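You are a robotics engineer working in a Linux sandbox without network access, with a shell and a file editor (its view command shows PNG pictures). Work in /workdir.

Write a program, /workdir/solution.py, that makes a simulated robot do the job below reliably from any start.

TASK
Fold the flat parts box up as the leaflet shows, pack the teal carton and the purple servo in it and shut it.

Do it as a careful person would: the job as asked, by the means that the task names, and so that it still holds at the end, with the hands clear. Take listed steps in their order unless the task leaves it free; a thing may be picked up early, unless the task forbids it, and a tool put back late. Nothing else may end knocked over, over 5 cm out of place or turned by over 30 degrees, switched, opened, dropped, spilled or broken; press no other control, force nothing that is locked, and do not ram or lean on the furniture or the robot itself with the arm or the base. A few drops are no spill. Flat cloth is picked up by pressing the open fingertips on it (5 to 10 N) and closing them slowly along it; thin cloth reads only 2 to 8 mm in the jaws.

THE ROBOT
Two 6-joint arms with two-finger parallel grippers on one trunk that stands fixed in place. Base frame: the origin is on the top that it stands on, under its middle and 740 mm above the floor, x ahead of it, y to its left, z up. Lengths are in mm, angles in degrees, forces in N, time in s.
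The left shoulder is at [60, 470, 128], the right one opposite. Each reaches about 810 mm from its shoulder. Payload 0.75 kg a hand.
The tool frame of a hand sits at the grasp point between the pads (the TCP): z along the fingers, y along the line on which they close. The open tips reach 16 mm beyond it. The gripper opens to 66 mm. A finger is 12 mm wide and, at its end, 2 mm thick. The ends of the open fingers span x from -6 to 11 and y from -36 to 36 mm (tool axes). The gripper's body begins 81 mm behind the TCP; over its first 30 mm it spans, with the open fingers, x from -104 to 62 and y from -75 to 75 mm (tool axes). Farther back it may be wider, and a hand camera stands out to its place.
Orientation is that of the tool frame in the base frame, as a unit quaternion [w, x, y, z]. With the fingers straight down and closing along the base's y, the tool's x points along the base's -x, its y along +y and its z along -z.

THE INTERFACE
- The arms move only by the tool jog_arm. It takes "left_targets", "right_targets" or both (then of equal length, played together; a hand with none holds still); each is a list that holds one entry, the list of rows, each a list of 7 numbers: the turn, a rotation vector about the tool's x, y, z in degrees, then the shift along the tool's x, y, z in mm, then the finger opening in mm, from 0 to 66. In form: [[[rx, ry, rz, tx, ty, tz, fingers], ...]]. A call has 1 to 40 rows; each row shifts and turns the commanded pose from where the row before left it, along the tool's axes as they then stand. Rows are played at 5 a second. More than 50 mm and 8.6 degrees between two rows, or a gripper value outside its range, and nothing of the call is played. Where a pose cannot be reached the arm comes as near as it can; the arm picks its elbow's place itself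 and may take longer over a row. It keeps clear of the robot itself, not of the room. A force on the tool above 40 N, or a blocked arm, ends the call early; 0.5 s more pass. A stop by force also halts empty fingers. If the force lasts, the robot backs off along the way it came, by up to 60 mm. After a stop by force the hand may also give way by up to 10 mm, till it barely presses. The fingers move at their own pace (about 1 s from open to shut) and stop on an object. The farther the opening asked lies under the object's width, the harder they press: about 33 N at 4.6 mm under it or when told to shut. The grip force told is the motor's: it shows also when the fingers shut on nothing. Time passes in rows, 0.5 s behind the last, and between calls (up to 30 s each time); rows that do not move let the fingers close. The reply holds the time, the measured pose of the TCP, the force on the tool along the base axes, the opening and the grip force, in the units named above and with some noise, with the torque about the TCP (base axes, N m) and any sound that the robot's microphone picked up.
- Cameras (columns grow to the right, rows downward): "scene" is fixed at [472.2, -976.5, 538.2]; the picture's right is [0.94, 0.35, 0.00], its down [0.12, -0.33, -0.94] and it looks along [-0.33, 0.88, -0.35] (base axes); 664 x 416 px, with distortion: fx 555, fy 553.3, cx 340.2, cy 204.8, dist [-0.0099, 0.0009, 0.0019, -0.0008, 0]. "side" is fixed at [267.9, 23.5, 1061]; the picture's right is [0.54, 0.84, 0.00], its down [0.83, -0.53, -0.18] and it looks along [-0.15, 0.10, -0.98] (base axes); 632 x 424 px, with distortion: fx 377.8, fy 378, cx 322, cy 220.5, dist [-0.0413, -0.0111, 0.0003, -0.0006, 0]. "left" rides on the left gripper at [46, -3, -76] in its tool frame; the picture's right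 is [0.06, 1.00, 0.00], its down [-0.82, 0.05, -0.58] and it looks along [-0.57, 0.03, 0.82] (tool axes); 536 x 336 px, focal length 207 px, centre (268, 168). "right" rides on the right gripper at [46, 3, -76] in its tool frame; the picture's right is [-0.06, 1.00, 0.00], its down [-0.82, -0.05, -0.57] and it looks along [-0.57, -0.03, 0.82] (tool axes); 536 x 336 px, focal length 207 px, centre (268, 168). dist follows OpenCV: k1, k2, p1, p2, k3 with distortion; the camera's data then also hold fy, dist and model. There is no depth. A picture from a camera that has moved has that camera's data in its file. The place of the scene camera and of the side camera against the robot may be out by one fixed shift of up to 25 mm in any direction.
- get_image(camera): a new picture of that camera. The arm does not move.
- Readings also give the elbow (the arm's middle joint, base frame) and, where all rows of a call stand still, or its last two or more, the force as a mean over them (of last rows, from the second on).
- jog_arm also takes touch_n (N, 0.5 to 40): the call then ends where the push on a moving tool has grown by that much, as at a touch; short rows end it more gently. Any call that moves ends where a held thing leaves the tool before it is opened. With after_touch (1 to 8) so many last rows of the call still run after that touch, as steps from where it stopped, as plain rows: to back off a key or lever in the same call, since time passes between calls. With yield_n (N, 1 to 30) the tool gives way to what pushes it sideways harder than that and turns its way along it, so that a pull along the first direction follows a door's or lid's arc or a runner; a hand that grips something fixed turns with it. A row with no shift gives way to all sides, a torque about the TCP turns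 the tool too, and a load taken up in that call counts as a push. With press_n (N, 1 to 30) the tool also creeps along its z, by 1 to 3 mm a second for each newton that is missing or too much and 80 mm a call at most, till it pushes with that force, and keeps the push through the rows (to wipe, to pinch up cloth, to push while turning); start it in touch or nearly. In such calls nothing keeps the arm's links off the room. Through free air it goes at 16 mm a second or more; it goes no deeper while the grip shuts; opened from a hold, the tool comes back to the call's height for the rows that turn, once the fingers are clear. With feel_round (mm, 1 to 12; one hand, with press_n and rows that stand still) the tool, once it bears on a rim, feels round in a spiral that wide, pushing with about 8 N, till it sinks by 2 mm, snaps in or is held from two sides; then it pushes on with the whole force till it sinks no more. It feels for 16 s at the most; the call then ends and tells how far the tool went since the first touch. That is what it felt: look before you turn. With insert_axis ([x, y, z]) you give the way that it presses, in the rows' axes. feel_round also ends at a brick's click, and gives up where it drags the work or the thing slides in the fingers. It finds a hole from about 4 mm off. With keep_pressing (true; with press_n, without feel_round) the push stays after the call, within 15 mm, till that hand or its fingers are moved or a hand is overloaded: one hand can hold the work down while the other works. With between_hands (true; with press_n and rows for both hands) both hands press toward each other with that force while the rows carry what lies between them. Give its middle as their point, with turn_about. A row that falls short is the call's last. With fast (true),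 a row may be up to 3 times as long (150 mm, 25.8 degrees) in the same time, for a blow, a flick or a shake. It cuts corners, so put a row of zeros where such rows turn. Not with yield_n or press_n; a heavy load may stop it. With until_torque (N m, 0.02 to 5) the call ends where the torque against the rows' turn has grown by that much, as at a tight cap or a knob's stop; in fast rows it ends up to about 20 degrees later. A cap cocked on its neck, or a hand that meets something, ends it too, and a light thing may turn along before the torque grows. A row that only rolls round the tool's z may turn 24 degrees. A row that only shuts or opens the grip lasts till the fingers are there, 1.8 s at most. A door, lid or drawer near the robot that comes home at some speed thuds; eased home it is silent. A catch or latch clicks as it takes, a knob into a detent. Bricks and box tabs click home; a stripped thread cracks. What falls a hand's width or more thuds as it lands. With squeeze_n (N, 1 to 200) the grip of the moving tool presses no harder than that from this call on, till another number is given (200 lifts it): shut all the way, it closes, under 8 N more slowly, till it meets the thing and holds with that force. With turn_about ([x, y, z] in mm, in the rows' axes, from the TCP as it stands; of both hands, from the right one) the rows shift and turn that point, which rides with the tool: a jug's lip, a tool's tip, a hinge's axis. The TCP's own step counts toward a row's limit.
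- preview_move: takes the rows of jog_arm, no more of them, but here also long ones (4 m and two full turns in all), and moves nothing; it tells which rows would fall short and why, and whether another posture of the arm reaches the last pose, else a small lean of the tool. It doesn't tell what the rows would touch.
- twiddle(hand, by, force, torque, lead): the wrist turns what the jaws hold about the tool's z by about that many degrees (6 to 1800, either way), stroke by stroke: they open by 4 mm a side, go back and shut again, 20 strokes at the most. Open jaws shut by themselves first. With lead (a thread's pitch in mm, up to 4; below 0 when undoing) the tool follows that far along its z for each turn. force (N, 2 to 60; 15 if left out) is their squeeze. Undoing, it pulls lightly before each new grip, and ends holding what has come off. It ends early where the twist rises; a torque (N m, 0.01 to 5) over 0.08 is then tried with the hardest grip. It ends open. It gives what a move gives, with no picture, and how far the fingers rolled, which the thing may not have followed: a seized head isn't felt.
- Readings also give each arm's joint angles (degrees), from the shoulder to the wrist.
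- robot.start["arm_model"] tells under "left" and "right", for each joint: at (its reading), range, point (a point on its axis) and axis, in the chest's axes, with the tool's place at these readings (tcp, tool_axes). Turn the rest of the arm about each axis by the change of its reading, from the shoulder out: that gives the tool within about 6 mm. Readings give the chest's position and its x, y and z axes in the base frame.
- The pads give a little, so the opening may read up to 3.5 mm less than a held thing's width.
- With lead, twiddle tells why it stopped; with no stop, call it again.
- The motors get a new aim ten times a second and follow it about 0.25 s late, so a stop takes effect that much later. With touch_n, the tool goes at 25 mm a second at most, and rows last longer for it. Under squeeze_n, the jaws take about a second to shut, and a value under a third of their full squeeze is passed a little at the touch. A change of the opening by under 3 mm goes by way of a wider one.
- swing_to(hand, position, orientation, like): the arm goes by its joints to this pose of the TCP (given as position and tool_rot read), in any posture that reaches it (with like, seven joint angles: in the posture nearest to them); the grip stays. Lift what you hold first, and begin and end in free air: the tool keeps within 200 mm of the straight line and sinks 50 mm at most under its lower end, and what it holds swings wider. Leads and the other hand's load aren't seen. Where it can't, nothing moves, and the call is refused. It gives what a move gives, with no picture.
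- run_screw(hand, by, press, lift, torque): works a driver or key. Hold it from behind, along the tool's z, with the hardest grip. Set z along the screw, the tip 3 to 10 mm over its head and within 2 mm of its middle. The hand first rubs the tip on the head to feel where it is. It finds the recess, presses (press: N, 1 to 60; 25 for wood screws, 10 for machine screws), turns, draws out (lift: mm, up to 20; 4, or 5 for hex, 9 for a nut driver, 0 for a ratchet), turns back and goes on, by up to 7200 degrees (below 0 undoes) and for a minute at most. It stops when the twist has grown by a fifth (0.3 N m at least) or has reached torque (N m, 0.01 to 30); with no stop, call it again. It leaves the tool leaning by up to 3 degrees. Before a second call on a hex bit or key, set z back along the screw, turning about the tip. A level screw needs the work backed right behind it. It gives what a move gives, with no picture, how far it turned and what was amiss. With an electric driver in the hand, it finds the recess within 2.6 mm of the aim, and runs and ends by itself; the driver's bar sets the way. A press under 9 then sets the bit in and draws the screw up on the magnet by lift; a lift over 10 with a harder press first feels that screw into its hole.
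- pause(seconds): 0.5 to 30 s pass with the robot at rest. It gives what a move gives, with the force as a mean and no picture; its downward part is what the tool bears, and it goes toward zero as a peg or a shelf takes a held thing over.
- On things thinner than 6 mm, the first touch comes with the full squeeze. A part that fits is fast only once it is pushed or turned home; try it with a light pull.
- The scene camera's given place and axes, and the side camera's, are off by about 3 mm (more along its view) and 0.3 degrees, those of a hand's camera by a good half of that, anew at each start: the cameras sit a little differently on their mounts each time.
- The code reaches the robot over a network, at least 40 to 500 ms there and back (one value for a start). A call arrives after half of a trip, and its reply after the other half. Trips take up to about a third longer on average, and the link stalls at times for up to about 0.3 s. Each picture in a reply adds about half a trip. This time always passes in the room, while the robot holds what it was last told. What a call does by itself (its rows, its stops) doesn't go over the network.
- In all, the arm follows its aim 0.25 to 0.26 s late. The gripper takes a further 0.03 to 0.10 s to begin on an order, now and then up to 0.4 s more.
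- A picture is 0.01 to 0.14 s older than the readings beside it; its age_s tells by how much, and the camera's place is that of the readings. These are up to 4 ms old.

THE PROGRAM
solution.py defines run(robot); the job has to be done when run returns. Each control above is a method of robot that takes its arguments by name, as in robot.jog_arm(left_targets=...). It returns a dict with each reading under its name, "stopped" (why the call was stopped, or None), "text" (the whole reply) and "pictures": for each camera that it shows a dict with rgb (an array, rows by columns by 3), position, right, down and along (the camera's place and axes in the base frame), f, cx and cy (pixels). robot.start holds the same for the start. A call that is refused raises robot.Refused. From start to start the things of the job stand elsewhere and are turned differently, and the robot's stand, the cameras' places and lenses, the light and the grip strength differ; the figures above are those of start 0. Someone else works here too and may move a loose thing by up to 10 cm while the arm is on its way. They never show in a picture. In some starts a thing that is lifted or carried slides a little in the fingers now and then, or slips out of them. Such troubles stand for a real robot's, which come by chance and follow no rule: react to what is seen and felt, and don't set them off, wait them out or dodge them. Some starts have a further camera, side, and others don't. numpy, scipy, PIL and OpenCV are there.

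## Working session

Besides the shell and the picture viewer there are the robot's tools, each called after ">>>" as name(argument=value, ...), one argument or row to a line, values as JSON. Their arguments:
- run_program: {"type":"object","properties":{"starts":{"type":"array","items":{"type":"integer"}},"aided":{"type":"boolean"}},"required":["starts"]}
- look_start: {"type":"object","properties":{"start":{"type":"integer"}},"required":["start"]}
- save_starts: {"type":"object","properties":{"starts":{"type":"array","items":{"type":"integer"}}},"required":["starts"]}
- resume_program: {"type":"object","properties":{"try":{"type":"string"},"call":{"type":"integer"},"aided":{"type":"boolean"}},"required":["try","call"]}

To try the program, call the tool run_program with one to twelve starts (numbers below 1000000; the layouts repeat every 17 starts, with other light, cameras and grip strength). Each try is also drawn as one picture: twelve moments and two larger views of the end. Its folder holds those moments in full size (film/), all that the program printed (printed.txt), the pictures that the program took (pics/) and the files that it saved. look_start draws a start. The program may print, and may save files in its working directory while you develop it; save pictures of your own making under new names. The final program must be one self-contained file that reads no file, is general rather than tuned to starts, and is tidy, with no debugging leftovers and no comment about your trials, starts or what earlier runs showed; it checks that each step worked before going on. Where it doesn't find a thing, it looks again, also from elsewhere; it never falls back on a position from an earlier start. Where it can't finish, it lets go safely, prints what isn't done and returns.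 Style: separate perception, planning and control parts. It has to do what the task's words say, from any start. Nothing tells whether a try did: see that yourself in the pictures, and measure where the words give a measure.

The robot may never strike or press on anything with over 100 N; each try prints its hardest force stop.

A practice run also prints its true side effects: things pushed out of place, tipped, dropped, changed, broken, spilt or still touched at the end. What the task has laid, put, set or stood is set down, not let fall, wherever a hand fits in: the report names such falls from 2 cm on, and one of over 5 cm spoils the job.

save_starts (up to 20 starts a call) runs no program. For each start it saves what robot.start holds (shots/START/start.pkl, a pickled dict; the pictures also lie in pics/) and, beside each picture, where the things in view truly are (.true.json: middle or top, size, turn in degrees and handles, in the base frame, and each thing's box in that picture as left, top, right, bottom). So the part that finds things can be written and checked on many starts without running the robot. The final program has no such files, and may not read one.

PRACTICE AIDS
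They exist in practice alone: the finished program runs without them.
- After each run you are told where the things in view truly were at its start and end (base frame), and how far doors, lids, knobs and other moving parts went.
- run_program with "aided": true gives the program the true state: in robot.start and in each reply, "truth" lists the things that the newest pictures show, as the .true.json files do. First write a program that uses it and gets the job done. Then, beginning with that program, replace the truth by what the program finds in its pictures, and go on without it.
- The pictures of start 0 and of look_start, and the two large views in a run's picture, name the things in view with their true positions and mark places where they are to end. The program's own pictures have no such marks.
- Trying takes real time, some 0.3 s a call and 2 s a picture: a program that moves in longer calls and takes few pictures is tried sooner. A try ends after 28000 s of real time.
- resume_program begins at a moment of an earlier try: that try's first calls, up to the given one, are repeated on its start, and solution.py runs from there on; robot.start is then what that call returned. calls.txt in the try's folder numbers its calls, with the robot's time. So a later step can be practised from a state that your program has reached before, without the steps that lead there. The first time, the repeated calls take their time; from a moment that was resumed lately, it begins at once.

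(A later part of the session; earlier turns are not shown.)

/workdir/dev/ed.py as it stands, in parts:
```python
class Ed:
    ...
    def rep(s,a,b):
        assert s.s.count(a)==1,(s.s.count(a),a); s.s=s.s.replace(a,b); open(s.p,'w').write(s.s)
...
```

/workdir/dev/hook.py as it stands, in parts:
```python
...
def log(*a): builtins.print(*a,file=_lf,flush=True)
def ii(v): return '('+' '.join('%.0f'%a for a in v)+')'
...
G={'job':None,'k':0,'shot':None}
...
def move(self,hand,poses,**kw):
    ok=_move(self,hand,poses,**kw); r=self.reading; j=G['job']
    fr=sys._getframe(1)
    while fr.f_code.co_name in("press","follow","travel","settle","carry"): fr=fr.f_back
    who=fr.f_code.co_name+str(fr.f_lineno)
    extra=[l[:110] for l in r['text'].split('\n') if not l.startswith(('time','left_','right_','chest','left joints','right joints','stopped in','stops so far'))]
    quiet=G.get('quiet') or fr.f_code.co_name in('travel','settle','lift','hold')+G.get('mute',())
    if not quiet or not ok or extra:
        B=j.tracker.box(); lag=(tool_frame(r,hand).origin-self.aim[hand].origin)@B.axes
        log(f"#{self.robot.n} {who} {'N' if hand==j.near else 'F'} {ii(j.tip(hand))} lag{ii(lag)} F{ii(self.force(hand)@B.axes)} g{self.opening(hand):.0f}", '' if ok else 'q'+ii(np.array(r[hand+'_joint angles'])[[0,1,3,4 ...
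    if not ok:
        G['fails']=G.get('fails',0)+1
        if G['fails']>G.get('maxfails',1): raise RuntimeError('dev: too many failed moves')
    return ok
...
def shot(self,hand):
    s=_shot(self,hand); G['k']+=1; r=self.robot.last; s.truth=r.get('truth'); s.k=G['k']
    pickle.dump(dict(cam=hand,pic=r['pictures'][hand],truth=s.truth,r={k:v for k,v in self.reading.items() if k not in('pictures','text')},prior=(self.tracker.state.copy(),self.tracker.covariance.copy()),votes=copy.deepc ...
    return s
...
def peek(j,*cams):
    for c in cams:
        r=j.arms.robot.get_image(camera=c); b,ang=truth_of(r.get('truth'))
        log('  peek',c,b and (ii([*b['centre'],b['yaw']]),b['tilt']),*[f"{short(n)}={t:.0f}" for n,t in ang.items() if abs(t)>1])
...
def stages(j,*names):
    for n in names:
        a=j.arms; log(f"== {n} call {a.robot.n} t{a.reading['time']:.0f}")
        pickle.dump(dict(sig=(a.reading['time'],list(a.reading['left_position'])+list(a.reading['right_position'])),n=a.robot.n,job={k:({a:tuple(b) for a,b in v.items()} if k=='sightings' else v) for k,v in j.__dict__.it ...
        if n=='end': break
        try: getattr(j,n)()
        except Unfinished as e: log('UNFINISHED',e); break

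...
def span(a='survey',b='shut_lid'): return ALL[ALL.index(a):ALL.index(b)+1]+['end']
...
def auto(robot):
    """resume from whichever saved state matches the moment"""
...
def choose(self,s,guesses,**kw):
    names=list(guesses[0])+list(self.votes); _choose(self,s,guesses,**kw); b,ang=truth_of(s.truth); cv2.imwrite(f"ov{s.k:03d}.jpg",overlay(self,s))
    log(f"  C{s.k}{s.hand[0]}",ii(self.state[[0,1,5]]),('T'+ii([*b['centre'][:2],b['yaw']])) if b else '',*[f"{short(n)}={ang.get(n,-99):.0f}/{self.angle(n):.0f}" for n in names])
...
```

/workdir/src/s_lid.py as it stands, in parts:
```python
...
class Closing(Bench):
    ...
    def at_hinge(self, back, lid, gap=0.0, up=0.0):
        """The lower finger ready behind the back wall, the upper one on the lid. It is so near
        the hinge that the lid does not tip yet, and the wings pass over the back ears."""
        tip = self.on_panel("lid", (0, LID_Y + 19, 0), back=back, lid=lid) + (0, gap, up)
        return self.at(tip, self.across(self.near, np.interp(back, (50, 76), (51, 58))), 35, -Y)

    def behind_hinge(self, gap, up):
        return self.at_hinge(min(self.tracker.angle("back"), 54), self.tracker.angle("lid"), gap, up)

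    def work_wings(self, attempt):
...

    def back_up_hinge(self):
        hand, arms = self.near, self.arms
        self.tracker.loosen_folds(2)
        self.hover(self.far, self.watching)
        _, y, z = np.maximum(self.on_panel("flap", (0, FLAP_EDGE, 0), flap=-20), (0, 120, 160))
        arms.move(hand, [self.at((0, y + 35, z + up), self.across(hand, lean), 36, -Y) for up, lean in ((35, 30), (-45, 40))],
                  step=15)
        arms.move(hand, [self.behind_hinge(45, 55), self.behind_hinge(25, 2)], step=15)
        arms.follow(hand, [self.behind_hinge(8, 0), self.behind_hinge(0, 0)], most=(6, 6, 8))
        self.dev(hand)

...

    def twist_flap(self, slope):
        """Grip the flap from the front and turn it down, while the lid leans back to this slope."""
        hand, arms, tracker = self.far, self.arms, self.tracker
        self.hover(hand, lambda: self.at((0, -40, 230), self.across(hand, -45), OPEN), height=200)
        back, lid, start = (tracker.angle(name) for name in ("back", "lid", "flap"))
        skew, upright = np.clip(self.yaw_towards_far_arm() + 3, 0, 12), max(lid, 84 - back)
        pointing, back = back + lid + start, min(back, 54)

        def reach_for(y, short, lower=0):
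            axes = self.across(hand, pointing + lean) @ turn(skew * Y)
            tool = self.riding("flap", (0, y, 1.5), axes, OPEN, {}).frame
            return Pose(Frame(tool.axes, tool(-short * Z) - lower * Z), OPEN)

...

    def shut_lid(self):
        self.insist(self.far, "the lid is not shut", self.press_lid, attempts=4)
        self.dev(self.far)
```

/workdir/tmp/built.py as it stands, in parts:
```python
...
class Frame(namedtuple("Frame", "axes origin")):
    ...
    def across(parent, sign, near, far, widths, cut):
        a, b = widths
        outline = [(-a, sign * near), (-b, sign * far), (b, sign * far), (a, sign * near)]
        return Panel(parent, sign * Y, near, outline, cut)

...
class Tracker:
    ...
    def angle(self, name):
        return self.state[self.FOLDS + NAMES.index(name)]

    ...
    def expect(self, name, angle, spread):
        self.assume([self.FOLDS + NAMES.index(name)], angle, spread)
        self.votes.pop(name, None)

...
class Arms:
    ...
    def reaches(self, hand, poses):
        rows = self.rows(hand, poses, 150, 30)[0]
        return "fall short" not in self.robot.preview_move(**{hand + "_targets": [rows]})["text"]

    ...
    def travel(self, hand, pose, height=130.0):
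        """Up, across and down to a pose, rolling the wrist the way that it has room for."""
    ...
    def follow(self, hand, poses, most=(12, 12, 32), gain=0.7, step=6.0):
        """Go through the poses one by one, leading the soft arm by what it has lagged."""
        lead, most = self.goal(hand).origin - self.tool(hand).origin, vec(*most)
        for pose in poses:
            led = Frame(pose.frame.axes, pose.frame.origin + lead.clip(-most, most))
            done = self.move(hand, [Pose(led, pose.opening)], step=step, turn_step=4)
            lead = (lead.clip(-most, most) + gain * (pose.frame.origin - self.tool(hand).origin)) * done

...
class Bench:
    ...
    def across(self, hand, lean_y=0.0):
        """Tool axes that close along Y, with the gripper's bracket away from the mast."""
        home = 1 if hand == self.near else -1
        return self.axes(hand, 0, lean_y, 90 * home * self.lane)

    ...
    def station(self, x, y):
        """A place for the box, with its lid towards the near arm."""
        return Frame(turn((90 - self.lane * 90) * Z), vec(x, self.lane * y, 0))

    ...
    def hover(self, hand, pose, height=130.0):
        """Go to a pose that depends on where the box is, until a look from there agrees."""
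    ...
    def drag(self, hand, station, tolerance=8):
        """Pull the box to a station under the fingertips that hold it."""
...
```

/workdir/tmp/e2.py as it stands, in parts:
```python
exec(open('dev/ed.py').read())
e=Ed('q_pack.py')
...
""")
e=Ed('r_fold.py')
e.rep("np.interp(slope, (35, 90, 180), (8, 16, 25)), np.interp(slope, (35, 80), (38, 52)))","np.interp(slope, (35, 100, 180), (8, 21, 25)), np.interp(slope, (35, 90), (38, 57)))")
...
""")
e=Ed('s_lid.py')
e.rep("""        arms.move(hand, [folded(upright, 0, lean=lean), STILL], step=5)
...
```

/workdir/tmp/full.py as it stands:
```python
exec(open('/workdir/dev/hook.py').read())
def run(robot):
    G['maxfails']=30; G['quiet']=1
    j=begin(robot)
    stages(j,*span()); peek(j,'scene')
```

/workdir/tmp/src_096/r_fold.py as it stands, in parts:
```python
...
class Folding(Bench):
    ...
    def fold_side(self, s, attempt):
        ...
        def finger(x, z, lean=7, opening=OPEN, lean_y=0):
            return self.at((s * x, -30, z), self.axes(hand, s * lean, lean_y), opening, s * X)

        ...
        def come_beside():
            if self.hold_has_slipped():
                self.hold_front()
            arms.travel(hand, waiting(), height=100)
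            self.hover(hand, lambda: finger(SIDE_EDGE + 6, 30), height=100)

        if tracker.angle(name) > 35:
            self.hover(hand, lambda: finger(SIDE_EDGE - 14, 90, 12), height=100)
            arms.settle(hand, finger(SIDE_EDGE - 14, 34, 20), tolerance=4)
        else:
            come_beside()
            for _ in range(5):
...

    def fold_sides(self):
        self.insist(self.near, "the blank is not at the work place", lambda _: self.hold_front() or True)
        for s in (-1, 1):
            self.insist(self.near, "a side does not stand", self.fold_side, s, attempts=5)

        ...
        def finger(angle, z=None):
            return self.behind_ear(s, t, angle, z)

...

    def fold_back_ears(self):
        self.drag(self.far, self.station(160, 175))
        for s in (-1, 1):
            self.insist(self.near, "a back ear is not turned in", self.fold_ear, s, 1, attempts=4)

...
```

```bash
cd /workdir && cat > tmp/e1.py <<'E'
exec(open('dev/ed.py').read())
e=Ed('s_lid.py')
e.rep('''        return self.at_hinge(min(self.tracker.angle("back"), 54), self.tracker.angle("lid"), gap, up)
''','''        return self.at_hinge(36, 45, gap, up)
''')
e.rep('''    def back_up_hinge(self):
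        hand, arms = self.near, self.arms
''','''    def back_up_hinge(self):
        """The near hand nudges the lid as upright as its creases will stay, and waits behind the hinge."""
        hand, arms = self.near, self.arms
''')
e.rep('''        arms.move(hand, [self.behind_hinge(45, 55), self.behind_hinge(25, 2)], step=15)
        arms.follow(hand, [self.behind_hinge(8, 0), self.behind_hinge(0, 0)], most=(6, 6, 8))
''','''        arms.move(hand, [self.behind_hinge(45, 55), self.behind_hinge(-30, 58), STILL, STILL,
                         self.behind_hinge(22, 40), self.behind_hinge(25, 2)], step=10)
        arms.follow(hand, [self.behind_hinge(8, 0), self.behind_hinge(0, 0)], most=(6, 6, 8))
        self.tracker.expect("back", 46, 3)
''')
e.rep('''        self.hover(hand, lambda: self.at((0, -40, 230), self.across(hand, -45), OPEN), height=200)
        back, lid, start''','''        self.measure_slope()
        back, lid, start''')
e.rep('''    def twist_flap(self, slope):''','''    def measure_slope(self):
        def view():
            return self.at((0, -40, 230), self.across(self.far, -45), OPEN)

        self.arms.travel(self.far, view(), height=200)
        self.tracker.choose(self.arms.shot(self.far), [{"back": (46, 2), "lid": (lid, 4)} for lid in range(28, 65, 9)])
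        self.hover(self.far, view, height=200)

    def twist_flap(self, slope):''')
e=Ed('r_fold.py')
e.rep('''            arms.travel(hand, waiting(), height=100)
            self.hover(hand, lambda: finger(SIDE_EDGE + 6, 30), height=100)
''','''            arms.travel(hand, waiting(), height=100)
            for _ in range(2):
                if arms.reaches(hand, [finger(SIDE_EDGE + 12, z) for z in (30, -4)]):
                    break
                log('   away from the mast', ii(tracker.state[[0, 1, 5]]))
                self.drag(self.far, self.station(150, abs(tracker.box().origin[1]) + 16))
            self.hover(hand, lambda: finger(SIDE_EDGE + 6, 30), height=100)
''')
E
python3 tmp/e1.py; cat dev/ed.py; python3 -c "exec(open('dev/hook.py').read())"; rm -f log.txt
cat > solution.py <<'E'
exec(open('/workdir/dev/hook.py').read())
def run(robot):
    G['maxfails']=30; G['quiet']=1
    j,st=auto(robot)
    stages(j,*span(st,'fold_back_ears' if st=='fold_sides' else 'shut_lid')); peek(j,'scene')
E
cp solution.py tmp/res.py; grep "== bend" runs/097_start168/log.txt runs/091_start135/log.txt
```

```text
class Ed:
    def __init__(s,name): s.p='/workdir/src/'+name; s.s=open(s.p).read()
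    def rep(s,a,b):
        assert s.s.count(a)==1,(s.s.count(a),a); s.s=s.s.replace(a,b); open(s.p,'w').write(s.s)
    def between(s,a,b,new):
        assert s.s.count(a)==1,(s.s.count(a),a)
        i=s.s.index(a); j=s.s.index(b,i+1) if b else len(s.s); s.s=s.s[:i]+new+s.s[j:]; open(s.p,'w').write(s.s)
runs/097_start168/log.txt:== bend_flap call 477 t892
runs/091_start135/log.txt:== bend_flap call 402 t719
```

>>> resume_program(
  try="097_start171",
  call=490,
  aided=true,
)

```text
start 171: the program ran to its end; ended at 950 s after 91 calls; force stops 0; side effects: none; picture: runs/099_start171/film.png
truly, at the start (base frame, mm): flat parts box middle [151.0, -194.0, 2.0], turned 153.0 degrees; teal carton middle [103.0, 222.0, 8.0], turned -6.0 degrees; flat parts box inside top [150.0, -195.0, 3.0], turned 153.0 degrees; purple servo middle [7.0, 257.0, 10.0], turned 93.0 degrees; box leaflet middle [451.0, -183.0, 133.0], turned -107.0 degrees; flat parts box inner wall middle [231.0, -38.0, 2.0], turned to -0.0 degrees (shut 90.0, open 0.0); flat parts box left front ear middle [307.0, -153.0, 2.0], turned to -0.0 degrees (shut 90.0, open 0.0); flat parts box left side middle [258.0, -249.0, 2.0], turned to 0.0 degrees (shut 90.0, open 0.0); flat parts box wall top middle [216.0, -66.0, 2.0], turned to -0.0 degrees (shut 90.0, open 0.0); flat parts box front wall middle [201.0, -95.0, 2.0], turned to -0.0 degrees (shut 90.0, open 0.0); red t-shirt middle [337.0, 297.0, 40.0]; flat parts box left back ear middle [209.0, -344.0, 2.0], turned to 0.0 degrees (shut 90.0, open 0.0); white basket middle [325.0, 315.0, 30.0], turned -90.0 degrees; flat parts box right front ear middle [93.0, -43.0, 2.0], turned to -0.0 degrees (shut 90.0,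 open 0.0); flat parts box back wall middle [100.0, -292.0, 2.0], turned to -0.0 degrees (shut 90.0, open 0.0); flat parts box right side middle [43.0, -138.0, 2.0], turned to -0.0 degrees (shut 90.0, open 0.0)
truly, at the end (base frame, mm): flat parts box middle [175.0, -24.0, 2.0], turned -178.0 degrees; teal carton middle [142.0, -3.0, 11.0], turned -89.0 degrees; flat parts box inside top [175.0, -25.0, 3.0], turned -178.0 degrees; purple servo middle [205.0, -11.0, 13.0], turned -177.0 degrees; flat parts box wall top middle [172.0, 55.0, 60.0], turned to 83.0 degrees (shut 90.0, open 0.0); flat parts box lid flap middle [172.0, 46.0, 43.0], turned to 89.9 degrees (shut 90.0, open 0.0); flat parts box front wall middle [172.0, 58.0, 31.0], turned to 89.6 degrees (shut 90.0, open 0.0); flat parts box inner wall middle [172.0, 51.0, 32.0], turned to 96.2 degrees (shut 90.0, open 0.0); flat parts box lid middle [175.0, -31.0, 63.0], turned to 89.5 degrees (shut 90.0, open 0.0); flat parts box back wall middle [178.0, -106.0, 31.0], turned to 87.7 degrees (shut 90.0, open 0.0); flat parts box right back ear middle [115.0, -104.0, 31.0], turned to 89.5 degrees (shut 90.0, open 0.0); flat parts box right lid wing middle [92.0, -29.0, 41.0], turned to 99.8 degrees (shut 90.0, open 0.0); flat parts box left lid wing middle [257.0, -24.0, 41.0], turned to 101.4 degrees (shut 90.0, open 0.0); flat parts box left back ear middle [239.0, -100.0, 30.0], turned to 89.5 degrees (shut 90.0, open 0.0); flat parts box right side middle [83.0, -27.0, 31.0], turned to 89.8 degrees (shut 90.0, open 0.0); flat parts box left side middle [266.0, -21.0, 31.0], turned to 91.2 degrees (shut 90.0, open 0.0)
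truly, parts that move: flat parts box inner wall turns from 90 (shut) to 0 (open) degrees: -0 at the start, -0 to 96.4 on the way, 96.2 at the end; flat parts box left front ear turns from 90 (shut) to 0 (open) degrees: -0 at the start, -0 to -0 on the way, -0 at the end; flat parts box left side turns from 90 (shut) to 0 (open) degrees: 0 at the start, 0 to 91.2 on the way, 91.2 at the end; flat parts box wall top turns from 90 (shut) to 0 (open) degrees: -0 at the start, -0 to 83 on the way, 83 at the end; flat parts box front wall turns from 90 (shut) to 0 (open) degrees: -0 at the start, -0 to 90.4 on the way, 89.6 at the end; flat parts box left back ear turns from 90 (shut) to 0 (open) degrees: 0 at the start, 0 to 93.7 on the way, 89.5 at the end; flat parts box right front ear turns from 90 (shut) to 0 (open) degrees: -0 at the start, -0 to -0 on the way, -0 at the end; flat parts box back wall turns from 90 (shut) to 0 (open) degrees: -0 at the start, -0 to 90.5 on the way, 87.7 at the end
```

```bash
cd /workdir; W=150 N=16 dev/C 099_start171 bend_flap; cp tmp/full.py solution.py
```

```text
# 099_start171
== bend_flap call 491 t814
 L1l 98/209 (171 -30 183) T(173 -33 -178) e--~90 e+-~87 front=90/89 top=83/80 inner=96/100 back=39/35 lid=37/41 w-=102/101 w+=100/101
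 >back_u2137 t830 back=46 lid=40 flap=-2 w-=102 w+=100 (2 146 40) F(4 6 3) g35/0 lean(-0 51) T(173 -33 2 -178 0)
 choose [('(66 129)', '(46 40)'), ('(66 129)', '(45 42)'), ('(66 128)', '(47 37)')]
 C2l (172 -34 183) T(173 -33 -178) back=46/46 lid=40/40
 L3l 64/126 (171 -34 183) T(173 -33 -178) back=46/46
 >twist_2184 t842 back=46 lid=40 flap=-2 w-=102 w+=100 (-0 133 214) F(4 -17 -4) g66/0 lean(-5 -39) T(173 -33 2 -178 0)
 >twist_2187 t845 back=42 lid=47 flap=37 w-=102 w+=100 (2 124 203) F(-4 16 2) g2/33 lean(-6 -37) T(173 -37 2 -178 0)
 >twist_2191 t852 back=45 lid=25 flap=125 w-=102 w+=100 (-1 163 188) F(3 -9 7) g2/33 lean(-6 -73) T(181 -40 4 -179 2)
 L4l 110/209 (171 -35 183) T(174 -33 -178) flap=65/69[5]
== lower_lid call 522 t870
 >right_2245 t880 back=78 lid=44 flap=65 w-=102 w+=100 (-1 93 60) F(4 5 5) g35/0 lean(-0 58) T(174 -34 2 -178 0)
 !532 stopped in row 15 (right hand): the force on the tool change
#532 right_back_wall2248 N (-3 71 61) lag(0 0 0) F(-0 -1 0) g35 q(57 1 152 134 40 -66) stopped in row 15 (right hand): the force on the tool changed b
 !533 stopped in row 5 (right hand): the force on the tool changed
#533 right_back_wall2248 N (-3 71 61) lag(0 0 0) F(-1 -3 0) g35 q(57 1 152 133 40 -66) stopped in row 5 (right hand): the force on the tool changed by
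```

```bash
cd /workdir; cat solution.py; grep -n "measure_slope\|away from the mast" src/*.py; ls runs | tail -3; python3 -c "exec(open('dev/hook.py').read())"; rm -f log.txt
```

```text
exec(open('/workdir/dev/hook.py').read())
def run(robot):
    G['maxfails']=30; G['quiet']=1
    j=begin(robot)
    stages(j,*span()); peek(j,'scene')
src/p_plan.py:32:        """Tool axes that close along Y, with the gripper's bracket away from the mast."""
src/r_fold.py:106:                log('   away from the mast', ii(tracker.state[[0, 1, 5]]))
src/s_lid.py:316:    def measure_slope(self):
src/s_lid.py:327:        self.measure_slope()
097_start171
098_start171
099_start171
```

>>> run_program(
  starts=[172,173,175,176,181,182,185,188],
  aided=true,
)

```text
start 172: the program ran to its end; ended at 1037 s after 577 calls; force stops 2, the hardest at 47 N; side effects: none; picture: runs/100_start172/film.png
truly, at the start (base frame, mm): flat parts box middle [117.0, -204.0, 2.0], turned 173.0 degrees; teal carton middle [10.0, 172.0, 8.0], turned -75.0 degrees; flat parts box inside top [117.0, -206.0, 3.0], turned 173.0 degrees; purple servo middle [141.0, 80.0, 10.0], turned -123.0 degrees; flat parts box left back ear middle [224.0, -325.0, 2.0], turned to 0.0 degrees (shut 90.0, open 0.0); box leaflet middle [462.0, -192.0, 133.0], turned -83.0 degrees; flat parts box left lid wing middle [200.0, -435.0, 2.0], turned to 0.0 degrees (shut 90.0, open 0.0); red t-shirt middle [337.0, 247.0, 40.0]; white basket middle [325.0, 265.0, 30.0], turned -90.0 degrees; flat parts box left side middle [237.0, -218.0, 2.0], turned to 0.0 degrees (shut 90.0, open 0.0); flat parts box back wall middle [104.0, -314.0, 2.0], turned to -0.0 degrees (shut 90.0, open 0.0);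 flat parts box lid middle [92.0, -419.0, 2.0], turned to 0.0 degrees (shut 90.0, open 0.0); folded blue t-shirt middle [320.0, -678.0, 31.0], turned -89.0 degrees; folded blue t-shirt middle [328.0, -673.0, 10.0], turned -91.0 degrees; flat parts box lid flap middle [80.0, -519.0, 2.0], turned to 0.0 degrees (shut 90.0, open 0.0); flat parts box left front ear middle [249.0, -111.0, 2.0], turned to -0.0 degrees (shut 90.0, open 0.0)
truly, at the end (base frame, mm): flat parts box middle [153.0, 2.0, 2.0], turned -178.0 degrees; teal carton middle [120.0, 21.0, 11.0], turned -87.0 degrees; flat parts box inside top [153.0, 1.0, 3.0], turned -178.0 degrees; purple servo middle [186.0, 8.0, 13.0], turned 4.0 degrees; flat parts box wall top middle [150.0, 81.0, 60.0], turned to 80.8 degrees (shut 90.0, open 0.0); flat parts box front wall middle [150.0, 84.0, 31.0], turned to 89.6 degrees (shut 90.0, open 0.0); flat parts box lid flap middle [151.0, 73.0, 34.0], turned to 87.5 degrees (shut 90.0, open 0.0); flat parts box inner wall middle [150.0, 77.0, 32.0], turned to 98.4 degrees (shut 90.0, open 0.0); flat parts box right front ear middle [88.0, 78.0, 31.0], turned to 89.6 degrees (shut 90.0, open 0.0); flat parts box left front ear middle [212.0, 83.0, 30.0], turned to 89.6 degrees (shut 90.0, open 0.0); flat parts box lid middle [154.0, -5.0, 59.0], turned to 92.4 degrees (shut 90.0, open 0.0); flat parts box back wall middle [156.0, -80.0, 31.0], turned to 87.9 degrees (shut 90.0, open 0.0); flat parts box right back ear middle [94.0, -78.0, 31.0], turned to 89.6 degrees (shut 90.0, open 0.0); flat parts box left back ear middle [218.0, -74.0, 30.0], turned to 89.5 degrees (shut 90.0, open 0.0); flat parts box right lid wing middle [70.0, -5.0, 37.0], turned to 98.3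 degrees (shut 90.0, open 0.0); flat parts box left lid wing middle [236.0, 2.0, 37.0], turned to 101.9 degrees (shut 90.0, open 0.0)
truly, parts that move: flat parts box left back ear turns from 90 (shut) to 0 (open) degrees: 0 at the start, -78.4 to 155.9 on the way, 89.5 at the end; flat parts box left lid wing turns from 90 (shut) to 0 (open) degrees: 0 at the start, -0.5 to 172 on the way, 101.9 at the end; flat parts box left side turns from 90 (shut) to 0 (open) degrees: 0 at the start, 0 to 161.1 on the way, 91.2 at the end; flat parts box back wall turns from 90 (shut) to 0 (open) degrees: -0 at the start, -3.2 to 90.5 on the way, 87.9 at the end; flat parts box lid turns from 90 (shut) to 0 (open) degrees: 0 at the start, -0.9 to 97.8 on the way, 92.4 at the end; flat parts box lid flap turns from 90 (shut) to 0 (open) degrees: 0 at the start, -31.4 to 115.4 on the way, 87.5 at the end; flat parts box left front ear turns from 90 (shut) to 0 (open) degrees: -0 at the start, -78.4 to 156.9 on the way, 89.6 at the end; flat parts box right side turns from 90 (shut) to 0 (open) degrees: -0 at the start, -0 to 150.7 on the way, 89.3 at the end

start 173: the program ran to its end; ended at 1021 s after 584 calls; force stops 0; side effects: none; picture: runs/100_start173/film.png
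truly, at the start (base frame, mm): flat parts box middle [133.0, -195.0, 2.0], turned 160.0 degrees; teal carton middle [143.0, 92.0, 8.0], turned -37.0 degrees; flat parts box inside top [132.0, -196.0, 3.0], turned 160.0 degrees; purple servo middle [19.0, 197.0, 10.0], turned 6.0 degrees; flat parts box inner wall middle [193.0, -30.0, 2.0], turned to -0.0 degrees (shut 90.0, open 0.0); box leaflet middle [416.0, -168.0, 133.0], turned -95.0 degrees; flat parts box wall top middle [182.0, -60.0, 2.0], turned to -0.0 degrees (shut 90.0, open 0.0); flat parts box left front ear middle [283.0, -135.0, 2.0], turned to -0.0 degrees (shut 90.0, open 0.0); flat parts box front wall middle [171.0, -90.0, 2.0], turned to -0.0 degrees (shut 90.0, open 0.0); red t-shirt middle [337.0, 197.0, 40.0]; flat parts box left side middle [246.0, -236.0, 2.0], turned to 0.0 degrees (shut 90.0, open 0.0); flat parts box right front ear middle [57.0, -52.0, 2.0], turned to -0.0 degrees (shut 90.0, open 0.0); white basket middle [325.0, 215.0, 30.0], turned -90.0 degrees; flat parts box right side middle [20.0, -153.0, 2.0], turned to -0.0 degrees (shut 90.0, open 0.0); flat parts box left back ear middle [209.0, -337.0, 2.0], turned to 0.0 degrees (shut 90.0, open 0.0); flat parts box left lid wing middle [161.0, -438.0, 2.0], turned to 0.0 degrees (shut 90.0, open 0.0)
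truly, at the end (base frame, mm): flat parts box middle [162.0, 7.0, 2.0], turned 178.0 degrees; teal carton middle [130.0, 29.0, 11.0], turned -91.0 degrees; flat parts box inside top [161.0, 5.0, 3.0], turned 178.0 degrees; purple servo middle [195.0, 10.0, 13.0], turned -178.0 degrees; flat parts box wall top middle [165.0, 85.0, 60.0], turned to 81.5 degrees (shut 90.0, open 0.0); flat parts box front wall middle [165.0, 89.0, 31.0], turned to 89.6 degrees (shut 90.0, open 0.0); flat parts box inner wall middle [165.0, 81.0, 32.0], turned to 97.8 degrees (shut 90.0, open 0.0); flat parts box right front ear middle [102.0, 88.0, 31.0], turned to 89.6 degrees (shut 90.0, open 0.0); flat parts box left front ear middle [226.0, 83.0, 30.0], turned to 89.6 degrees (shut 90.0, open 0.0); flat parts box lid middle [161.0, 0.0, 57.0], turned to 93.9 degrees (shut 90.0, open 0.0); flat parts box back wall middle [158.0, -76.0, 31.0], turned to 88.0 degrees (shut 90.0, open 0.0); flat parts box left back ear middle [220.0, -74.0, 30.0], turned to 89.5 degrees (shut 90.0, open 0.0); flat parts box right back ear middle [96.0, -69.0, 31.0], turned to 89.6 degrees (shut 90.0, open 0.0); flat parts box right lid wing middle [77.0, 6.0, 35.0], turned to 97.1 degrees (shut 90.0, open 0.0); flat parts box left lid wing middle [245.0, -1.0, 35.0], turned to 99.4 degrees (shut 90.0, open 0.0); flat parts box right side middle [70.0, 10.0, 31.0], turned to 89.6 degrees (shut 90.0, open 0.0)
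truly, parts that move: flat parts box inner wall turns from 90 (shut) to 0 (open) degrees: -0 at the start, -0 to 109.2 on the way, 97.8 at the end; flat parts box wall top turns from 90 (shut) to 0 (open) degrees: -0 at the start, -0 to 97.9 on the way, 81.5 at the end; flat parts box left front ear turns from 90 (shut) to 0 (open) degrees: -0 at the start, -78.8 to 155.5 on the way, 89.6 at the end; flat parts box front wall turns from 90 (shut) to 0 (open) degrees: -0 at the start, -0 to 90.7 on the way, 89.6 at the end; flat parts box left side turns from 90 (shut) to 0 (open) degrees: 0 at the start, 0 to 161.4 on the way, 91.2 at the end; flat parts box right front ear turns from 90 (shut) to 0 (open) degrees: -0 at the start, -32.7 to 146.8 on the way, 89.6 at the end; flat parts box right side turns from 90 (shut) to 0 (open) degrees: -0 at the start, -0 to 148 on the way, 89.6 at the end; flat parts box left back ear turns from 90 (shut) to 0 (open) degrees: 0 at the start, -78.8 to 158.9 on the way, 89.5 at the end

start 175: the program ran to its end; ended at 847 s after 560 calls; force stops 1, the hardest at 47 N; side effects: none; picture: runs/100_start175/film.png
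truly, at the start (base frame, mm): flat parts box middle [15.0, 208.0, 2.0], turned 12.0 degrees; teal carton middle [134.0, -162.0, 8.0], turned 127.0 degrees; flat parts box inside top [15.0, 209.0, 3.0], turned 12.0 degrees; purple servo middle [20.0, -163.0, 10.0], turned 43.0 degrees; flat parts box right front ear middle [155.0, 128.0, 2.0], turned to -0.0 degrees (shut 90.0, open 0.0); flat parts box inner wall middle [52.0, 36.0, 2.0], turned to -0.0 degrees (shut 90.0, open 0.0); flat parts box wall top middle [45.0, 68.0, 2.0], turned to -0.0 degrees (shut 90.0, open 0.0); flat parts box front wall middle [38.0, 99.0, 2.0], turned to -0.0 degrees (shut 90.0, open 0.0); flat parts box right side middle [133.0, 233.0, 2.0], turned to -0.0 degrees (shut 90.0, open 0.0); flat parts box right back ear middle [110.0, 338.0, 2.0], turned to 0.0 degrees (shut 90.0, open 0.0); flat parts box left front ear middle [-80.0, 77.0, 2.0], turned to -0.0 degrees (shut 90.0, open 0.0)
truly, at the end (base frame, mm): flat parts box middle [167.0, -23.0, 2.0], turned 0.0 degrees; teal carton middle [137.0, -34.0, 11.0], turned 90.0 degrees; flat parts box inside top [167.0, -22.0, 3.0], turned 0.0 degrees; purple servo middle [198.0, -28.0, 13.0], turned 1.0 degrees; flat parts box wall top middle [167.0, -102.0, 60.0], turned to 82.5 degrees (shut 90.0, open 0.0); flat parts box lid flap middle [167.0, -94.0, 41.0], turned to 89.5 degrees (shut 90.0, open 0.0); flat parts box front wall middle [167.0, -105.0, 31.0], turned to 89.6 degrees (shut 90.0, open 0.0); flat parts box inner wall middle [167.0, -98.0, 32.0], turned to 96.8 degrees (shut 90.0, open 0.0); flat parts box right front ear middle [229.0, -101.0, 30.0], turned to 89.6 degrees (shut 90.0, open 0.0); flat parts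 box left front ear middle [105.0, -102.0, 31.0], turned to 89.6 degrees (shut 90.0, open 0.0); flat parts box lid middle [167.0, -16.0, 63.0], turned to 90.0 degrees (shut 90.0, open 0.0); flat parts box back wall middle [166.0, 59.0, 31.0], turned to 87.7 degrees (shut 90.0, open 0.0); flat parts box left back ear middle [104.0, 55.0, 31.0], turned to 89.5 degrees (shut 90.0, open 0.0); flat parts box left lid wing middle [82.0, -21.0, 40.0], turned to 96.6 degrees (shut 90.0, open 0.0); flat parts box right side middle [258.0, -23.0, 31.0], turned to 90.1 degrees (shut 90.0, open 0.0); flat parts box left side middle [75.0, -24.0, 31.0], turned to 89.8 degrees (shut 90.0, open 0.0)
truly, parts that move: flat parts box right front ear turns from 90 (shut) to 0 (open) degrees: -0 at the start, -57.8 to 155.9 on the way, 89.6 at the end; flat parts box inner wall turns from 90 (shut) to 0 (open) degrees: -0 at the start, -0 to 107.6 on the way, 96.8 at the end; flat parts box wall top turns from 90 (shut) to 0 (open) degrees: -0 at the start, -0 to 97.4 on the way, 82.5 at the end; flat parts box front wall turns from 90 (shut) to 0 (open) degrees: -0 at the start, -0 to 90.5 on the way, 89.6 at the end; flat parts box right side turns from 90 (shut) to 0 (open) degrees: -0 at the start, -0 to 154.7 on the way, 90.1 at the end; flat parts box right back ear turns from 90 (shut) to 0 (open) degrees: 0 at the start, -57.7 to 154.2 on the way, 89.5 at the end; flat parts box left front ear turns from 90 (shut) to 0 (open) degrees: -0 at the start, -58 to 148.4 on the way, 89.6 at the end; flat parts box back wall turns from 90 (shut) to 0 (open) degrees: -0 at the start, -3.2 to 90.6 on the way, 87.7 at the end

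start 176: the program ran to its end; ended at 1043 s after 686 calls; force stops 2, the hardest at 44 N; side effects: none; picture: runs/100_start176/film.png
truly, at the start (base frame, mm): flat parts box middle [23.0, 208.0, 2.0], turned -26.0 degrees; teal carton middle [152.0, -66.0, 8.0], turned 69.0 degrees; flat parts box inside top [23.0, 210.0, 3.0], turned -26.0 degrees; purple servo middle [41.0, -166.0, 10.0], turned -139.0 degrees; flat parts box right lid wing middle [216.0, 359.0, 2.0], turned to 0.0 degrees (shut 90.0, open 0.0); flat parts box lid flap middle [159.0, 494.0, 2.0], turned to 0.0 degrees (shut 90.0, open 0.0); flat parts box right back ear middle [178.0, 253.0, 2.0], turned to 0.0 degrees (shut 90.0, open 0.0); flat parts box lid middle [116.0, 403.0, 2.0], turned to 0.0 degrees (shut 90.0, open 0.0); flat parts box back wall middle [70.0, 308.0, 2.0], turned to -0.0 degrees (shut 90.0, open 0.0); flat parts box right side middle [131.0, 156.0, 2.0], turned to -0.0 degrees (shut 90.0, open 0.0)
truly, at the end (base frame, mm): flat parts box middle [177.0, -3.0, 2.0], turned -1.0 degrees; teal carton middle [145.0, -20.0, 11.0], turned 90.0 degrees; flat parts box inside top [177.0, -2.0, 3.0], turned -1.0 degrees; purple servo middle [209.0, -23.0, 13.0], turned -178.0 degrees; flat parts box wall top middle [175.0, -82.0, 60.0], turned to 80.7 degrees (shut 90.0, open 0.0); flat parts box lid flap middle [175.0, -74.0, 37.0], turned to 88.2 degrees (shut 90.0, open 0.0); flat parts box front wall middle [175.0, -85.0, 31.0], turned to 89.6 degrees (shut 90.0, open 0.0); flat parts box inner wall middle [175.0, -78.0, 32.0], turned to 98.5 degrees (shut 90.0, open 0.0); flat parts box left front ear middle [113.0, -80.0, 31.0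], turned to 89.6 degrees (shut 90.0, open 0.0); flat parts box right front ear middle [237.0, -83.0, 30.0], turned to 89.6 degrees (shut 90.0, open 0.0); flat parts box lid middle [177.0, 4.0, 60.0], turned to 91.6 degrees (shut 90.0, open 0.0); flat parts box back wall middle [179.0, 79.0, 31.0], turned to 87.8 degrees (shut 90.0, open 0.0); flat parts box right back ear middle [241.0, 73.0, 30.0], turned to 89.5 degrees (shut 90.0, open 0.0); flat parts box left back ear middle [117.0, 77.0, 31.0], turned to 89.5 degrees (shut 90.0, open 0.0); flat parts box right lid wing middle [262.0, -2.0, 38.0], turned to 96.5 degrees (shut 90.0, open 0.0); flat parts box left side middle [85.0, -1.0, 31.0], turned to 89.4 degrees (shut 90.0, open 0.0)
truly, parts that move: flat parts box right lid wing turns from 90 (shut) to 0 (open) degrees: 0 at the start, -0.2 to 169.6 on the way, 96.5 at the end; flat parts box lid flap turns from 90 (shut) to 0 (open) degrees: 0 at the start, -25.4 to 133.9 on the way, 88.2 at the end; flat parts box right back ear turns from 90 (shut) to 0 (open) degrees: 0 at the start, -74.7 to 156.1 on the way, 89.5 at the end; flat parts box lid turns from 90 (shut) to 0 (open) degrees: 0 at the start, -0.8 to 97.5 on the way, 91.6 at the end; flat parts box back wall turns from 90 (shut) to 0 (open) degrees: -0 at the start, -4.1 to 90.5 on the way, 87.8 at the end; flat parts box right side turns from 90 (shut) to 0 (open) degrees: -0 at the start, -0 to 159.9 on the way, 90.9 at the end; flat parts box right front ear turns from 90 (shut) to 0 (open) degrees: -0 at the start, -74.7 to 151.2 on the way, 89.6 at the end; flat parts box left back ear turns from 90 (shut) to 0 (open) degrees: 0 at the start, -59.2 to 170.3 on the way, 89.5 at the end

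start 181: the program ran to its end; ended at 825 s after 477 calls; force stops 9, the hardest at 52 N; side effects: none; picture: runs/100_start181/film.png
truly, at the start (base frame, mm): flat parts box middle [43.0, -183.0, 2.0], turned 154.0 degrees; teal carton middle [48.0, 259.0, 8.0], turned -149.0 degrees; flat parts box inside top [42.0, -184.0, 3.0], turned 154.0 degrees; purple servo middle [77.0, 79.0, 10.0], turned 63.0 degrees; box leaflet middle [411.0, -232.0, 133.0], turned -102.0 degrees; flat parts box left side middle [151.0, -236.0, 2.0], turned to -0.0 degrees (shut 90.0, open 0.0); flat parts box left back ear middle [104.0, -332.0, 2.0], turned to 0.0 degrees (shut 90.0, open 0.0); red t-shirt middle [287.0, 197.0, 40.0]; white basket middle [275.0, 215.0, 30.0], turned -90.0 degrees; flat parts box left front ear middle [199.0, -139.0, 2.0], turned to -0.0 degrees (shut 90.0, open 0.0)
truly, at the end (base frame, mm): flat parts box middle [175.0, -30.0, 2.0], turned 179.0 degrees; teal carton middle [48.0, 259.0, 8.0], turned -149.0 degrees; flat parts box inside top [175.0, -31.0, 3.0], turned 179.0 degrees; purple servo middle [25.0, 172.0, 10.0], turned -83.0 degrees; flat parts box wall top middle [176.0, 49.0, 60.0], turned to 82.1 degrees (shut 90.0, open 0.0); flat parts box inner wall middle [176.0, 45.0, 32.0], turned to 97.1 degrees (shut 90.0, open 0.0); flat parts box front wall middle [177.0, 52.0, 31.0], turned to 89.6 degrees (shut 90.0, open 0.0); flat parts box left front ear middle [238.0, 47.0, 30.0], turned to 89.6 degrees (shut 90.0, open 0.0); flat parts box right front ear middle [114.0, 50.0, 31.0], turned to 89.6 degrees (shut 90.0, open 0.0); flat parts box left side middle [266.0, -32.0, 31.0], turned to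 91.2 degrees (shut 90.0, open 0.0); flat parts box right side middle [83.0, -28.0, 31.0], turned to 89.8 degrees (shut 90.0, open 0.0); flat parts box lid flap middle [168.0, -312.0, 124.0], turned to 13.7 degrees (shut 90.0, open 0.0); red t-shirt middle [293.0, 183.0, 39.0]; flat parts box left back ear middle [235.0, -107.0, 30.0], turned to 94.4 degrees (shut 90.0, open 0.0); flat parts box right back ear middle [111.0, -107.0, 31.0], turned to 88.3 degrees (shut 90.0, open 0.0); white basket middle [281.0, 203.0, 30.0], turned -90.0 degrees
truly, parts that move: flat parts box left side turns from 90 (shut) to 0 (open) degrees: -0 at the start, -0 to 160.5 on the way, 91.2 at the end; flat parts box left back ear turns from 90 (shut) to 0 (open) degrees: 0 at the start, -76.7 to 167.8 on the way, 94.4 at the end; flat parts box left front ear turns from 90 (shut) to 0 (open) degrees: -0 at the start, -76.7 to 155.8 on the way, 89.6 at the end; flat parts box back wall turns from 90 (shut) to 0 (open) degrees: -0 at the start, -3.2 to 90.7 on the way, 33.1 at the end; flat parts box front wall turns from 90 (shut) to 0 (open) degrees: -0 at the start, -0.1 to 90.5 on the way, 89.6 at the end; flat parts box wall top turns from 90 (shut) to 0 (open) degrees: -0 at the start, -0 to 97.3 on the way, 82.1 at the end; flat parts box inner wall turns from 90 (shut) to 0 (open) degrees: -0 at the start, -0 to 109.1 on the way, 97.1 at the end; flat parts box lid turns from 90 (shut) to 0 (open) degrees: -0 at the start, -39.9 to 22.7 on the way, -4.2 at the end

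start 182: the program ran to its end; ended at 993 s after 601 calls; force stops 1, the hardest at 47 N; side effects: none; picture: runs/100_start182/film.png
truly, at the start (base frame, mm): flat parts box middle [150.0, -128.0, 2.0], turned 172.0 degrees; teal carton middle [18.0, 239.0, 8.0], turned 15.0 degrees; flat parts box inside top [150.0, -130.0, 3.0], turned 172.0 degrees; purple servo middle [119.0, 213.0, 10.0], turned -28.0 degrees; flat parts box left side middle [270.0, -146.0, 2.0], turned to 0.0 degrees (shut 90.0, open 0.0); box leaflet middle [475.0, -232.0, 133.0], turned -89.0 degrees; flat parts box left front ear middle [285.0, -40.0, 2.0], turned to -0.0 degrees (shut 90.0, open 0.0); flat parts box left back ear middle [254.0, -253.0, 2.0], turned to 0.0 degrees (shut 90.0, open 0.0); red t-shirt middle [337.0, 247.0, 40.0]; flat parts box front wall middle [167.0, -19.0, 2.0], turned to -0.0 degrees (shut 90.0, open 0.0); white basket middle [325.0, 265.0, 30.0], turned -90.0 degrees; flat parts box wall top middle [171.0, 13.0, 2.0], turned to -0.0 degrees (shut 90.0, open 0.0); flat parts box back wall middle [134.0, -238.0, 2.0], turned to -0.0 degrees (shut 90.0, open 0.0); flat parts box inner wall middle [176.0, 45.0, 2.0], turned to -0.0 degrees (shut 90.0, open 0.0); flat parts box left lid wing middle [226.0, -362.0, 2.0], turned to 0.0 degrees (shut 90.0, open 0.0); flat parts box right side middle [31.0, -111.0, 2.0], turned to -0.0 degrees (shut 90.0, open 0.0)
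truly, at the end (base frame, mm): flat parts box middle [162.0, -4.0, 2.0], turned -179.0 degrees; teal carton middle [130.0, 15.0, 11.0], turned 90.0 degrees; flat parts box inside top [162.0, -6.0, 3.0], turned -179.0 degrees; purple servo middle [195.0, 4.0, 13.0], turned 0.0 degrees; flat parts box wall top middle [161.0, 75.0, 60.0], turned to 82.4 degrees (shut 90.0, open 0.0); flat parts box lid flap middle [161.0, 66.0, 36.0], turned to 88.0 degrees (shut 90.0, open 0.0); flat parts box front wall middle [161.0, 78.0, 31.0], turned to 89.6 degrees (shut 90.0, open 0.0); flat parts box inner wall middle [161.0, 71.0, 32.0], turned to 96.8 degrees (shut 90.0, open 0.0); flat parts box left front ear middle [223.0, 75.0, 30.0], turned to 89.6 degrees (shut 90.0, open 0.0); flat parts box lid middle [162.0, -11.0, 60.0], turned to 91.7 degrees (shut 90.0, open 0.0); flat parts box right lid wing middle [79.0, -9.0, 38.0], turned to 100.9 degrees (shut 90.0, open 0.0); flat parts box left lid wing middle [245.0, -6.0, 38.0], turned to 99.8 degrees (shut 90.0, open 0.0); flat parts box right side middle [70.0, -5.0, 31.0], turned to 89.7 degrees (shut 90.0, open 0.0); flat parts box left side middle [253.0, -3.0, 31.0], turned to 90.9 degrees (shut 90.0, open 0.0); flat parts box back wall middle [163.0, -87.0, 31.0], turned to 87.8 degrees (shut 90.0, open 0.0); flat parts box right back ear middle [101.0, -83.0, 31.0], turned to 89.5 degrees (shut 90.0, open 0.0)
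truly, parts that move: flat parts box left side turns from 90 (shut) to 0 (open) degrees: 0 at the start, 0 to 160 on the way, 90.9 at the end; flat parts box left front ear turns from 90 (shut) to 0 (open) degrees: -0 at the start, -75 to 153.8 on the way, 89.6 at the end; flat parts box left back ear turns from 90 (shut) to 0 (open) degrees: 0 at the start, -74.9 to 155.1 on the way, 89.5 at the end; flat parts box front wall turns from 90 (shut) to 0 (open) degrees: -0 at the start, -0 to 91 on the way, 89.6 at the end; flat parts box wall top turns from 90 (shut) to 0 (open) degrees: -0 at the start, -0 to 97.4 on the way, 82.4 at the end; flat parts box back wall turns from 90 (shut) to 0 (open) degrees: -0 at the start, -2.7 to 90.4 on the way, 87.8 at the end; flat parts box inner wall turns from 90 (shut) to 0 (open) degrees: -0 at the start, -0 to 106.2 on the way, 96.8 at the end; flat parts box left lid wing turns from 90 (shut) to 0 (open) degrees: 0 at the start, -0.1 to 170.7 on the way, 99.8 at the end

start 185: the program ran to its end; ended at 1040 s after 558 calls; force stops 2, the hardest at 52 N; side effects: none; picture: runs/100_start185/film.png
truly, at the start (base frame, mm): flat parts box middle [136.0, -226.0, 2.0], turned 178.0 degrees; teal carton middle [133.0, 76.0, 8.0], turned 170.0 degrees; flat parts box inside top [136.0, -227.0, 3.0], turned 178.0 degrees; purple servo middle [107.0, 202.0, 10.0], turned 166.0 degrees; box leaflet middle [420.0, -307.0, 133.0], turned -88.0 degrees; flat parts box left side middle [256.0, -230.0, 2.0], turned to 0.0 degrees (shut 90.0, open 0.0); flat parts box left back ear middle [253.0, -337.0, 2.0], turned to 0.0 degrees (shut 90.0, open 0.0); flat parts box left front ear middle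 [260.0, -122.0, 2.0], turned to -0.0 degrees (shut 90.0, open 0.0); red t-shirt middle [337.0, 247.0, 40.0]; flat parts box left lid wing middle [238.0, -449.0, 2.0], turned to 0.0 degrees (shut 90.0, open 0.0); flat parts box inner wall middle [141.0, -51.0, 2.0], turned to -0.0 degrees (shut 90.0, open 0.0); white basket middle [325.0, 265.0, 30.0], turned -90.0 degrees; flat parts box wall top middle [140.0, -83.0, 2.0], turned to -0.0 degrees (shut 90.0, open 0.0); flat parts box front wall middle [139.0, -115.0, 2.0], turned to -0.0 degrees (shut 90.0, open 0.0); flat parts box back wall middle [132.0, -336.0, 2.0], turned to -0.0 degrees (shut 90.0, open 0.0); flat parts box lid middle [129.0, -442.0, 2.0], turned to 0.0 degrees (shut 90.0, open 0.0)
truly, at the end (base frame, mm): flat parts box middle [153.0, -8.0, 2.0], turned -176.0 degrees; teal carton middle [121.0, 5.0, 11.0], turned 92.0 degrees; flat parts box inside top [153.0, -10.0, 3.0], turned -176.0 degrees; purple servo middle [186.0, -3.0, 13.0], turned 180.0 degrees; flat parts box wall top middle [147.0, 70.0, 60.0], turned to 81.7 degrees (shut 90.0, open 0.0); flat parts box lid flap middle [148.0, 62.0, 38.0], turned to 88.6 degrees (shut 90.0, open 0.0); flat parts box front wall middle [147.0, 74.0, 31.0], turned to 89.6 degrees (shut 90.0, open 0.0); flat parts box inner wall middle [147.0, 67.0, 32.0], turned to 97.5 degrees (shut 90.0, open 0.0); flat parts box right front ear middle [85.0, 66.0, 31.0], turned to 89.6 degrees (shut 90.0, open 0.0); flat parts box left front ear middle [208.0, 75.0, 30.0], turned to 89.6 degrees (shut 90.0, open 0.0); flat parts box lid middle [153.0, -15.0, 61.0], turned to 91.2 degrees (shut 90.0, open 0.0); flat parts box right lid wing middle [69.0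, -17.0, 39.0], turned to 98.3 degrees (shut 90.0, open 0.0); flat parts box left lid wing middle [238.0, -5.0, 39.0], turned to 95.7 degrees (shut 90.0, open 0.0); flat parts box right side middle [61.0, -15.0, 31.0], turned to 89.7 degrees (shut 90.0, open 0.0); flat parts box left side middle [243.0, -1.0, 31.0], turned to 91.1 degrees (shut 90.0, open 0.0); flat parts box back wall middle [159.0, -90.0, 31.0], turned to 87.8 degrees (shut 90.0, open 0.0)
truly, parts that move: flat parts box left side turns from 90 (shut) to 0 (open) degrees: 0 at the start, 0 to 160.4 on the way, 91.1 at the end; flat parts box left back ear turns from 90 (shut) to 0 (open) degrees: 0 at the start, -76 to 171.3 on the way, 90.2 at the end; flat parts box left front ear turns from 90 (shut) to 0 (open) degrees: -0 at the start, -76.1 to 157.1 on the way, 89.6 at the end; flat parts box left lid wing turns from 90 (shut) to 0 (open) degrees: 0 at the start, 0 to 163 on the way, 95.7 at the end; flat parts box inner wall turns from 90 (shut) to 0 (open) degrees: -0 at the start, -0 to 109 on the way, 97.5 at the end; flat parts box wall top turns from 90 (shut) to 0 (open) degrees: -0 at the start, -0 to 98 on the way, 81.7 at the end; flat parts box front wall turns from 90 (shut) to 0 (open) degrees: -0 at the start, -0 to 90.7 on the way, 89.6 at the end; flat parts box back wall turns from 90 (shut) to 0 (open) degrees: -0 at the start, -3.1 to 90.7 on the way, 87.8 at the end

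start 188: the program ran to its end; ended at 1068 s after 670 calls; force stops 7, the hardest at 48 N; side effects: none; picture: runs/100_start188/film.png
truly, at the start (base frame, mm): flat parts box middle [151.0, -194.0, 2.0], turned 153.0 degrees; teal carton middle [103.0, 222.0, 8.0], turned -6.0 degrees; flat parts box inside top [150.0, -195.0, 3.0], turned 153.0 degrees; purple servo middle [7.0, 257.0, 10.0], turned 93.0 degrees; box leaflet middle [451.0, -183.0, 133.0], turned -107.0 degrees; flat parts box left side middle [258.0, -249.0, 2.0], turned to 0.0 degrees (shut 90.0, open 0.0); flat parts box inner wall middle [231.0, -38.0, 2.0], turned to -0.0 degrees (shut 90.0, open 0.0); red t-shirt middle [337.0, 297.0, 40.0]; flat parts box left front ear middle [307.0, -153.0, 2.0], turned to -0.0 degrees (shut 90.0, open 0.0); flat parts box wall top middle [216.0, -66.0, 2.0], turned to -0.0 degrees (shut 90.0, open 0.0); flat parts box left back ear middle [209.0, -344.0, 2.0], turned to 0.0 degrees (shut 90.0, open 0.0); white basket middle [325.0, 315.0, 30.0], turned -90.0 degrees; flat parts box front wall middle [201.0, -95.0, 2.0], turned to -0.0 degrees (shut 90.0, open 0.0); flat parts box back wall middle [100.0, -292.0, 2.0], turned to -0.0 degrees (shut 90.0, open 0.0); flat parts box right front ear middle [93.0, -43.0, 2.0], turned to -0.0 degrees (shut 90.0, open 0.0); flat parts box left lid wing middle [148.0, -439.0, 2.0], turned to 0.0 degrees (shut 90.0, open 0.0)
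truly, at the end (base frame, mm): flat parts box middle [164.0, 0.0, 2.0], turned -178.0 degrees; teal carton middle [131.0, 12.0, 11.0], turned -86.0 degrees; flat parts box inside top [164.0, -2.0, 3.0], turned -178.0 degrees; purple servo middle [200.0, 1.0, 13.0], turned -175.0 degrees; flat parts box wall top middle [161.0, 78.0, 60.0], turned to 82.0 degrees (shut 90.0, open 0.0); flat parts box front wall middle [161.0, 81.0, 31.0], turned to 89.6 degrees (shut 90.0, open 0.0); flat parts box inner wall middle [161.0, 74.0, 32.0], turned to 97.2 degrees (shut 90.0, open 0.0); flat parts box lid flap middle [161.0, 70.0, 32.0], turned to 86.8 degrees (shut 90.0, open 0.0); flat parts box left front ear middle [222.0, 81.0, 30.0], turned to 89.6 degrees (shut 90.0, open 0.0); flat parts box right front ear middle [99.0, 75.0, 31.0], turned to 89.6 degrees (shut 90.0, open 0.0); flat parts box lid middle [165.0, -7.0, 58.0], turned to 93.1 degrees (shut 90.0, open 0.0); flat parts box back wall middle [168.0, -83.0, 31.0], turned to 88.0 degrees (shut 90.0, open 0.0); flat parts box right back ear middle [105.0, -81.0, 31.0], turned to 90.5 degrees (shut 90.0, open 0.0); flat parts box left lid wing middle [249.0, -1.0, 36.0], turned to 96.3 degrees (shut 90.0, open 0.0); flat parts box right lid wing middle [81.0, -8.0, 36.0], turned to 98.2 degrees (shut 90.0, open 0.0); flat parts box left side middle [255.0, 3.0, 31.0], turned to 91.1 degrees (shut 90.0, open 0.0)
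truly, parts that move: flat parts box left side turns from 90 (shut) to 0 (open) degrees: 0 at the start, 0 to 161.4 on the way, 91.1 at the end; flat parts box inner wall turns from 90 (shut) to 0 (open) degrees: -0 at the start, -0 to 106.6 on the way, 97.2 at the end; flat parts box left front ear turns from 90 (shut) to 0 (open) degrees: -0 at the start, -78.9 to 157.7 on the way, 89.6 at the end; flat parts box wall top turns from 90 (shut) to 0 (open) degrees: -0 at the start, -0 to 97.1 on the way, 82 at the end; flat parts box left back ear turns from 90 (shut) to 0 (open) degrees: 0 at the start, -78.8 to 168 on the way, 90.1 at the end; flat parts box front wall turns from 90 (shut) to 0 (open) degrees: -0 at the start, -0.1 to 91 on the way, 89.6 at the end; flat parts box back wall turns from 90 (shut) to 0 (open) degrees: -0 at the start, -3.8 to 90.6 on the way, 88 at the end; flat parts box right front ear turns from 90 (shut) to 0 (open) degrees: -0 at the start, -71.1 to 151.5 on the way, 89.6 at the end
```

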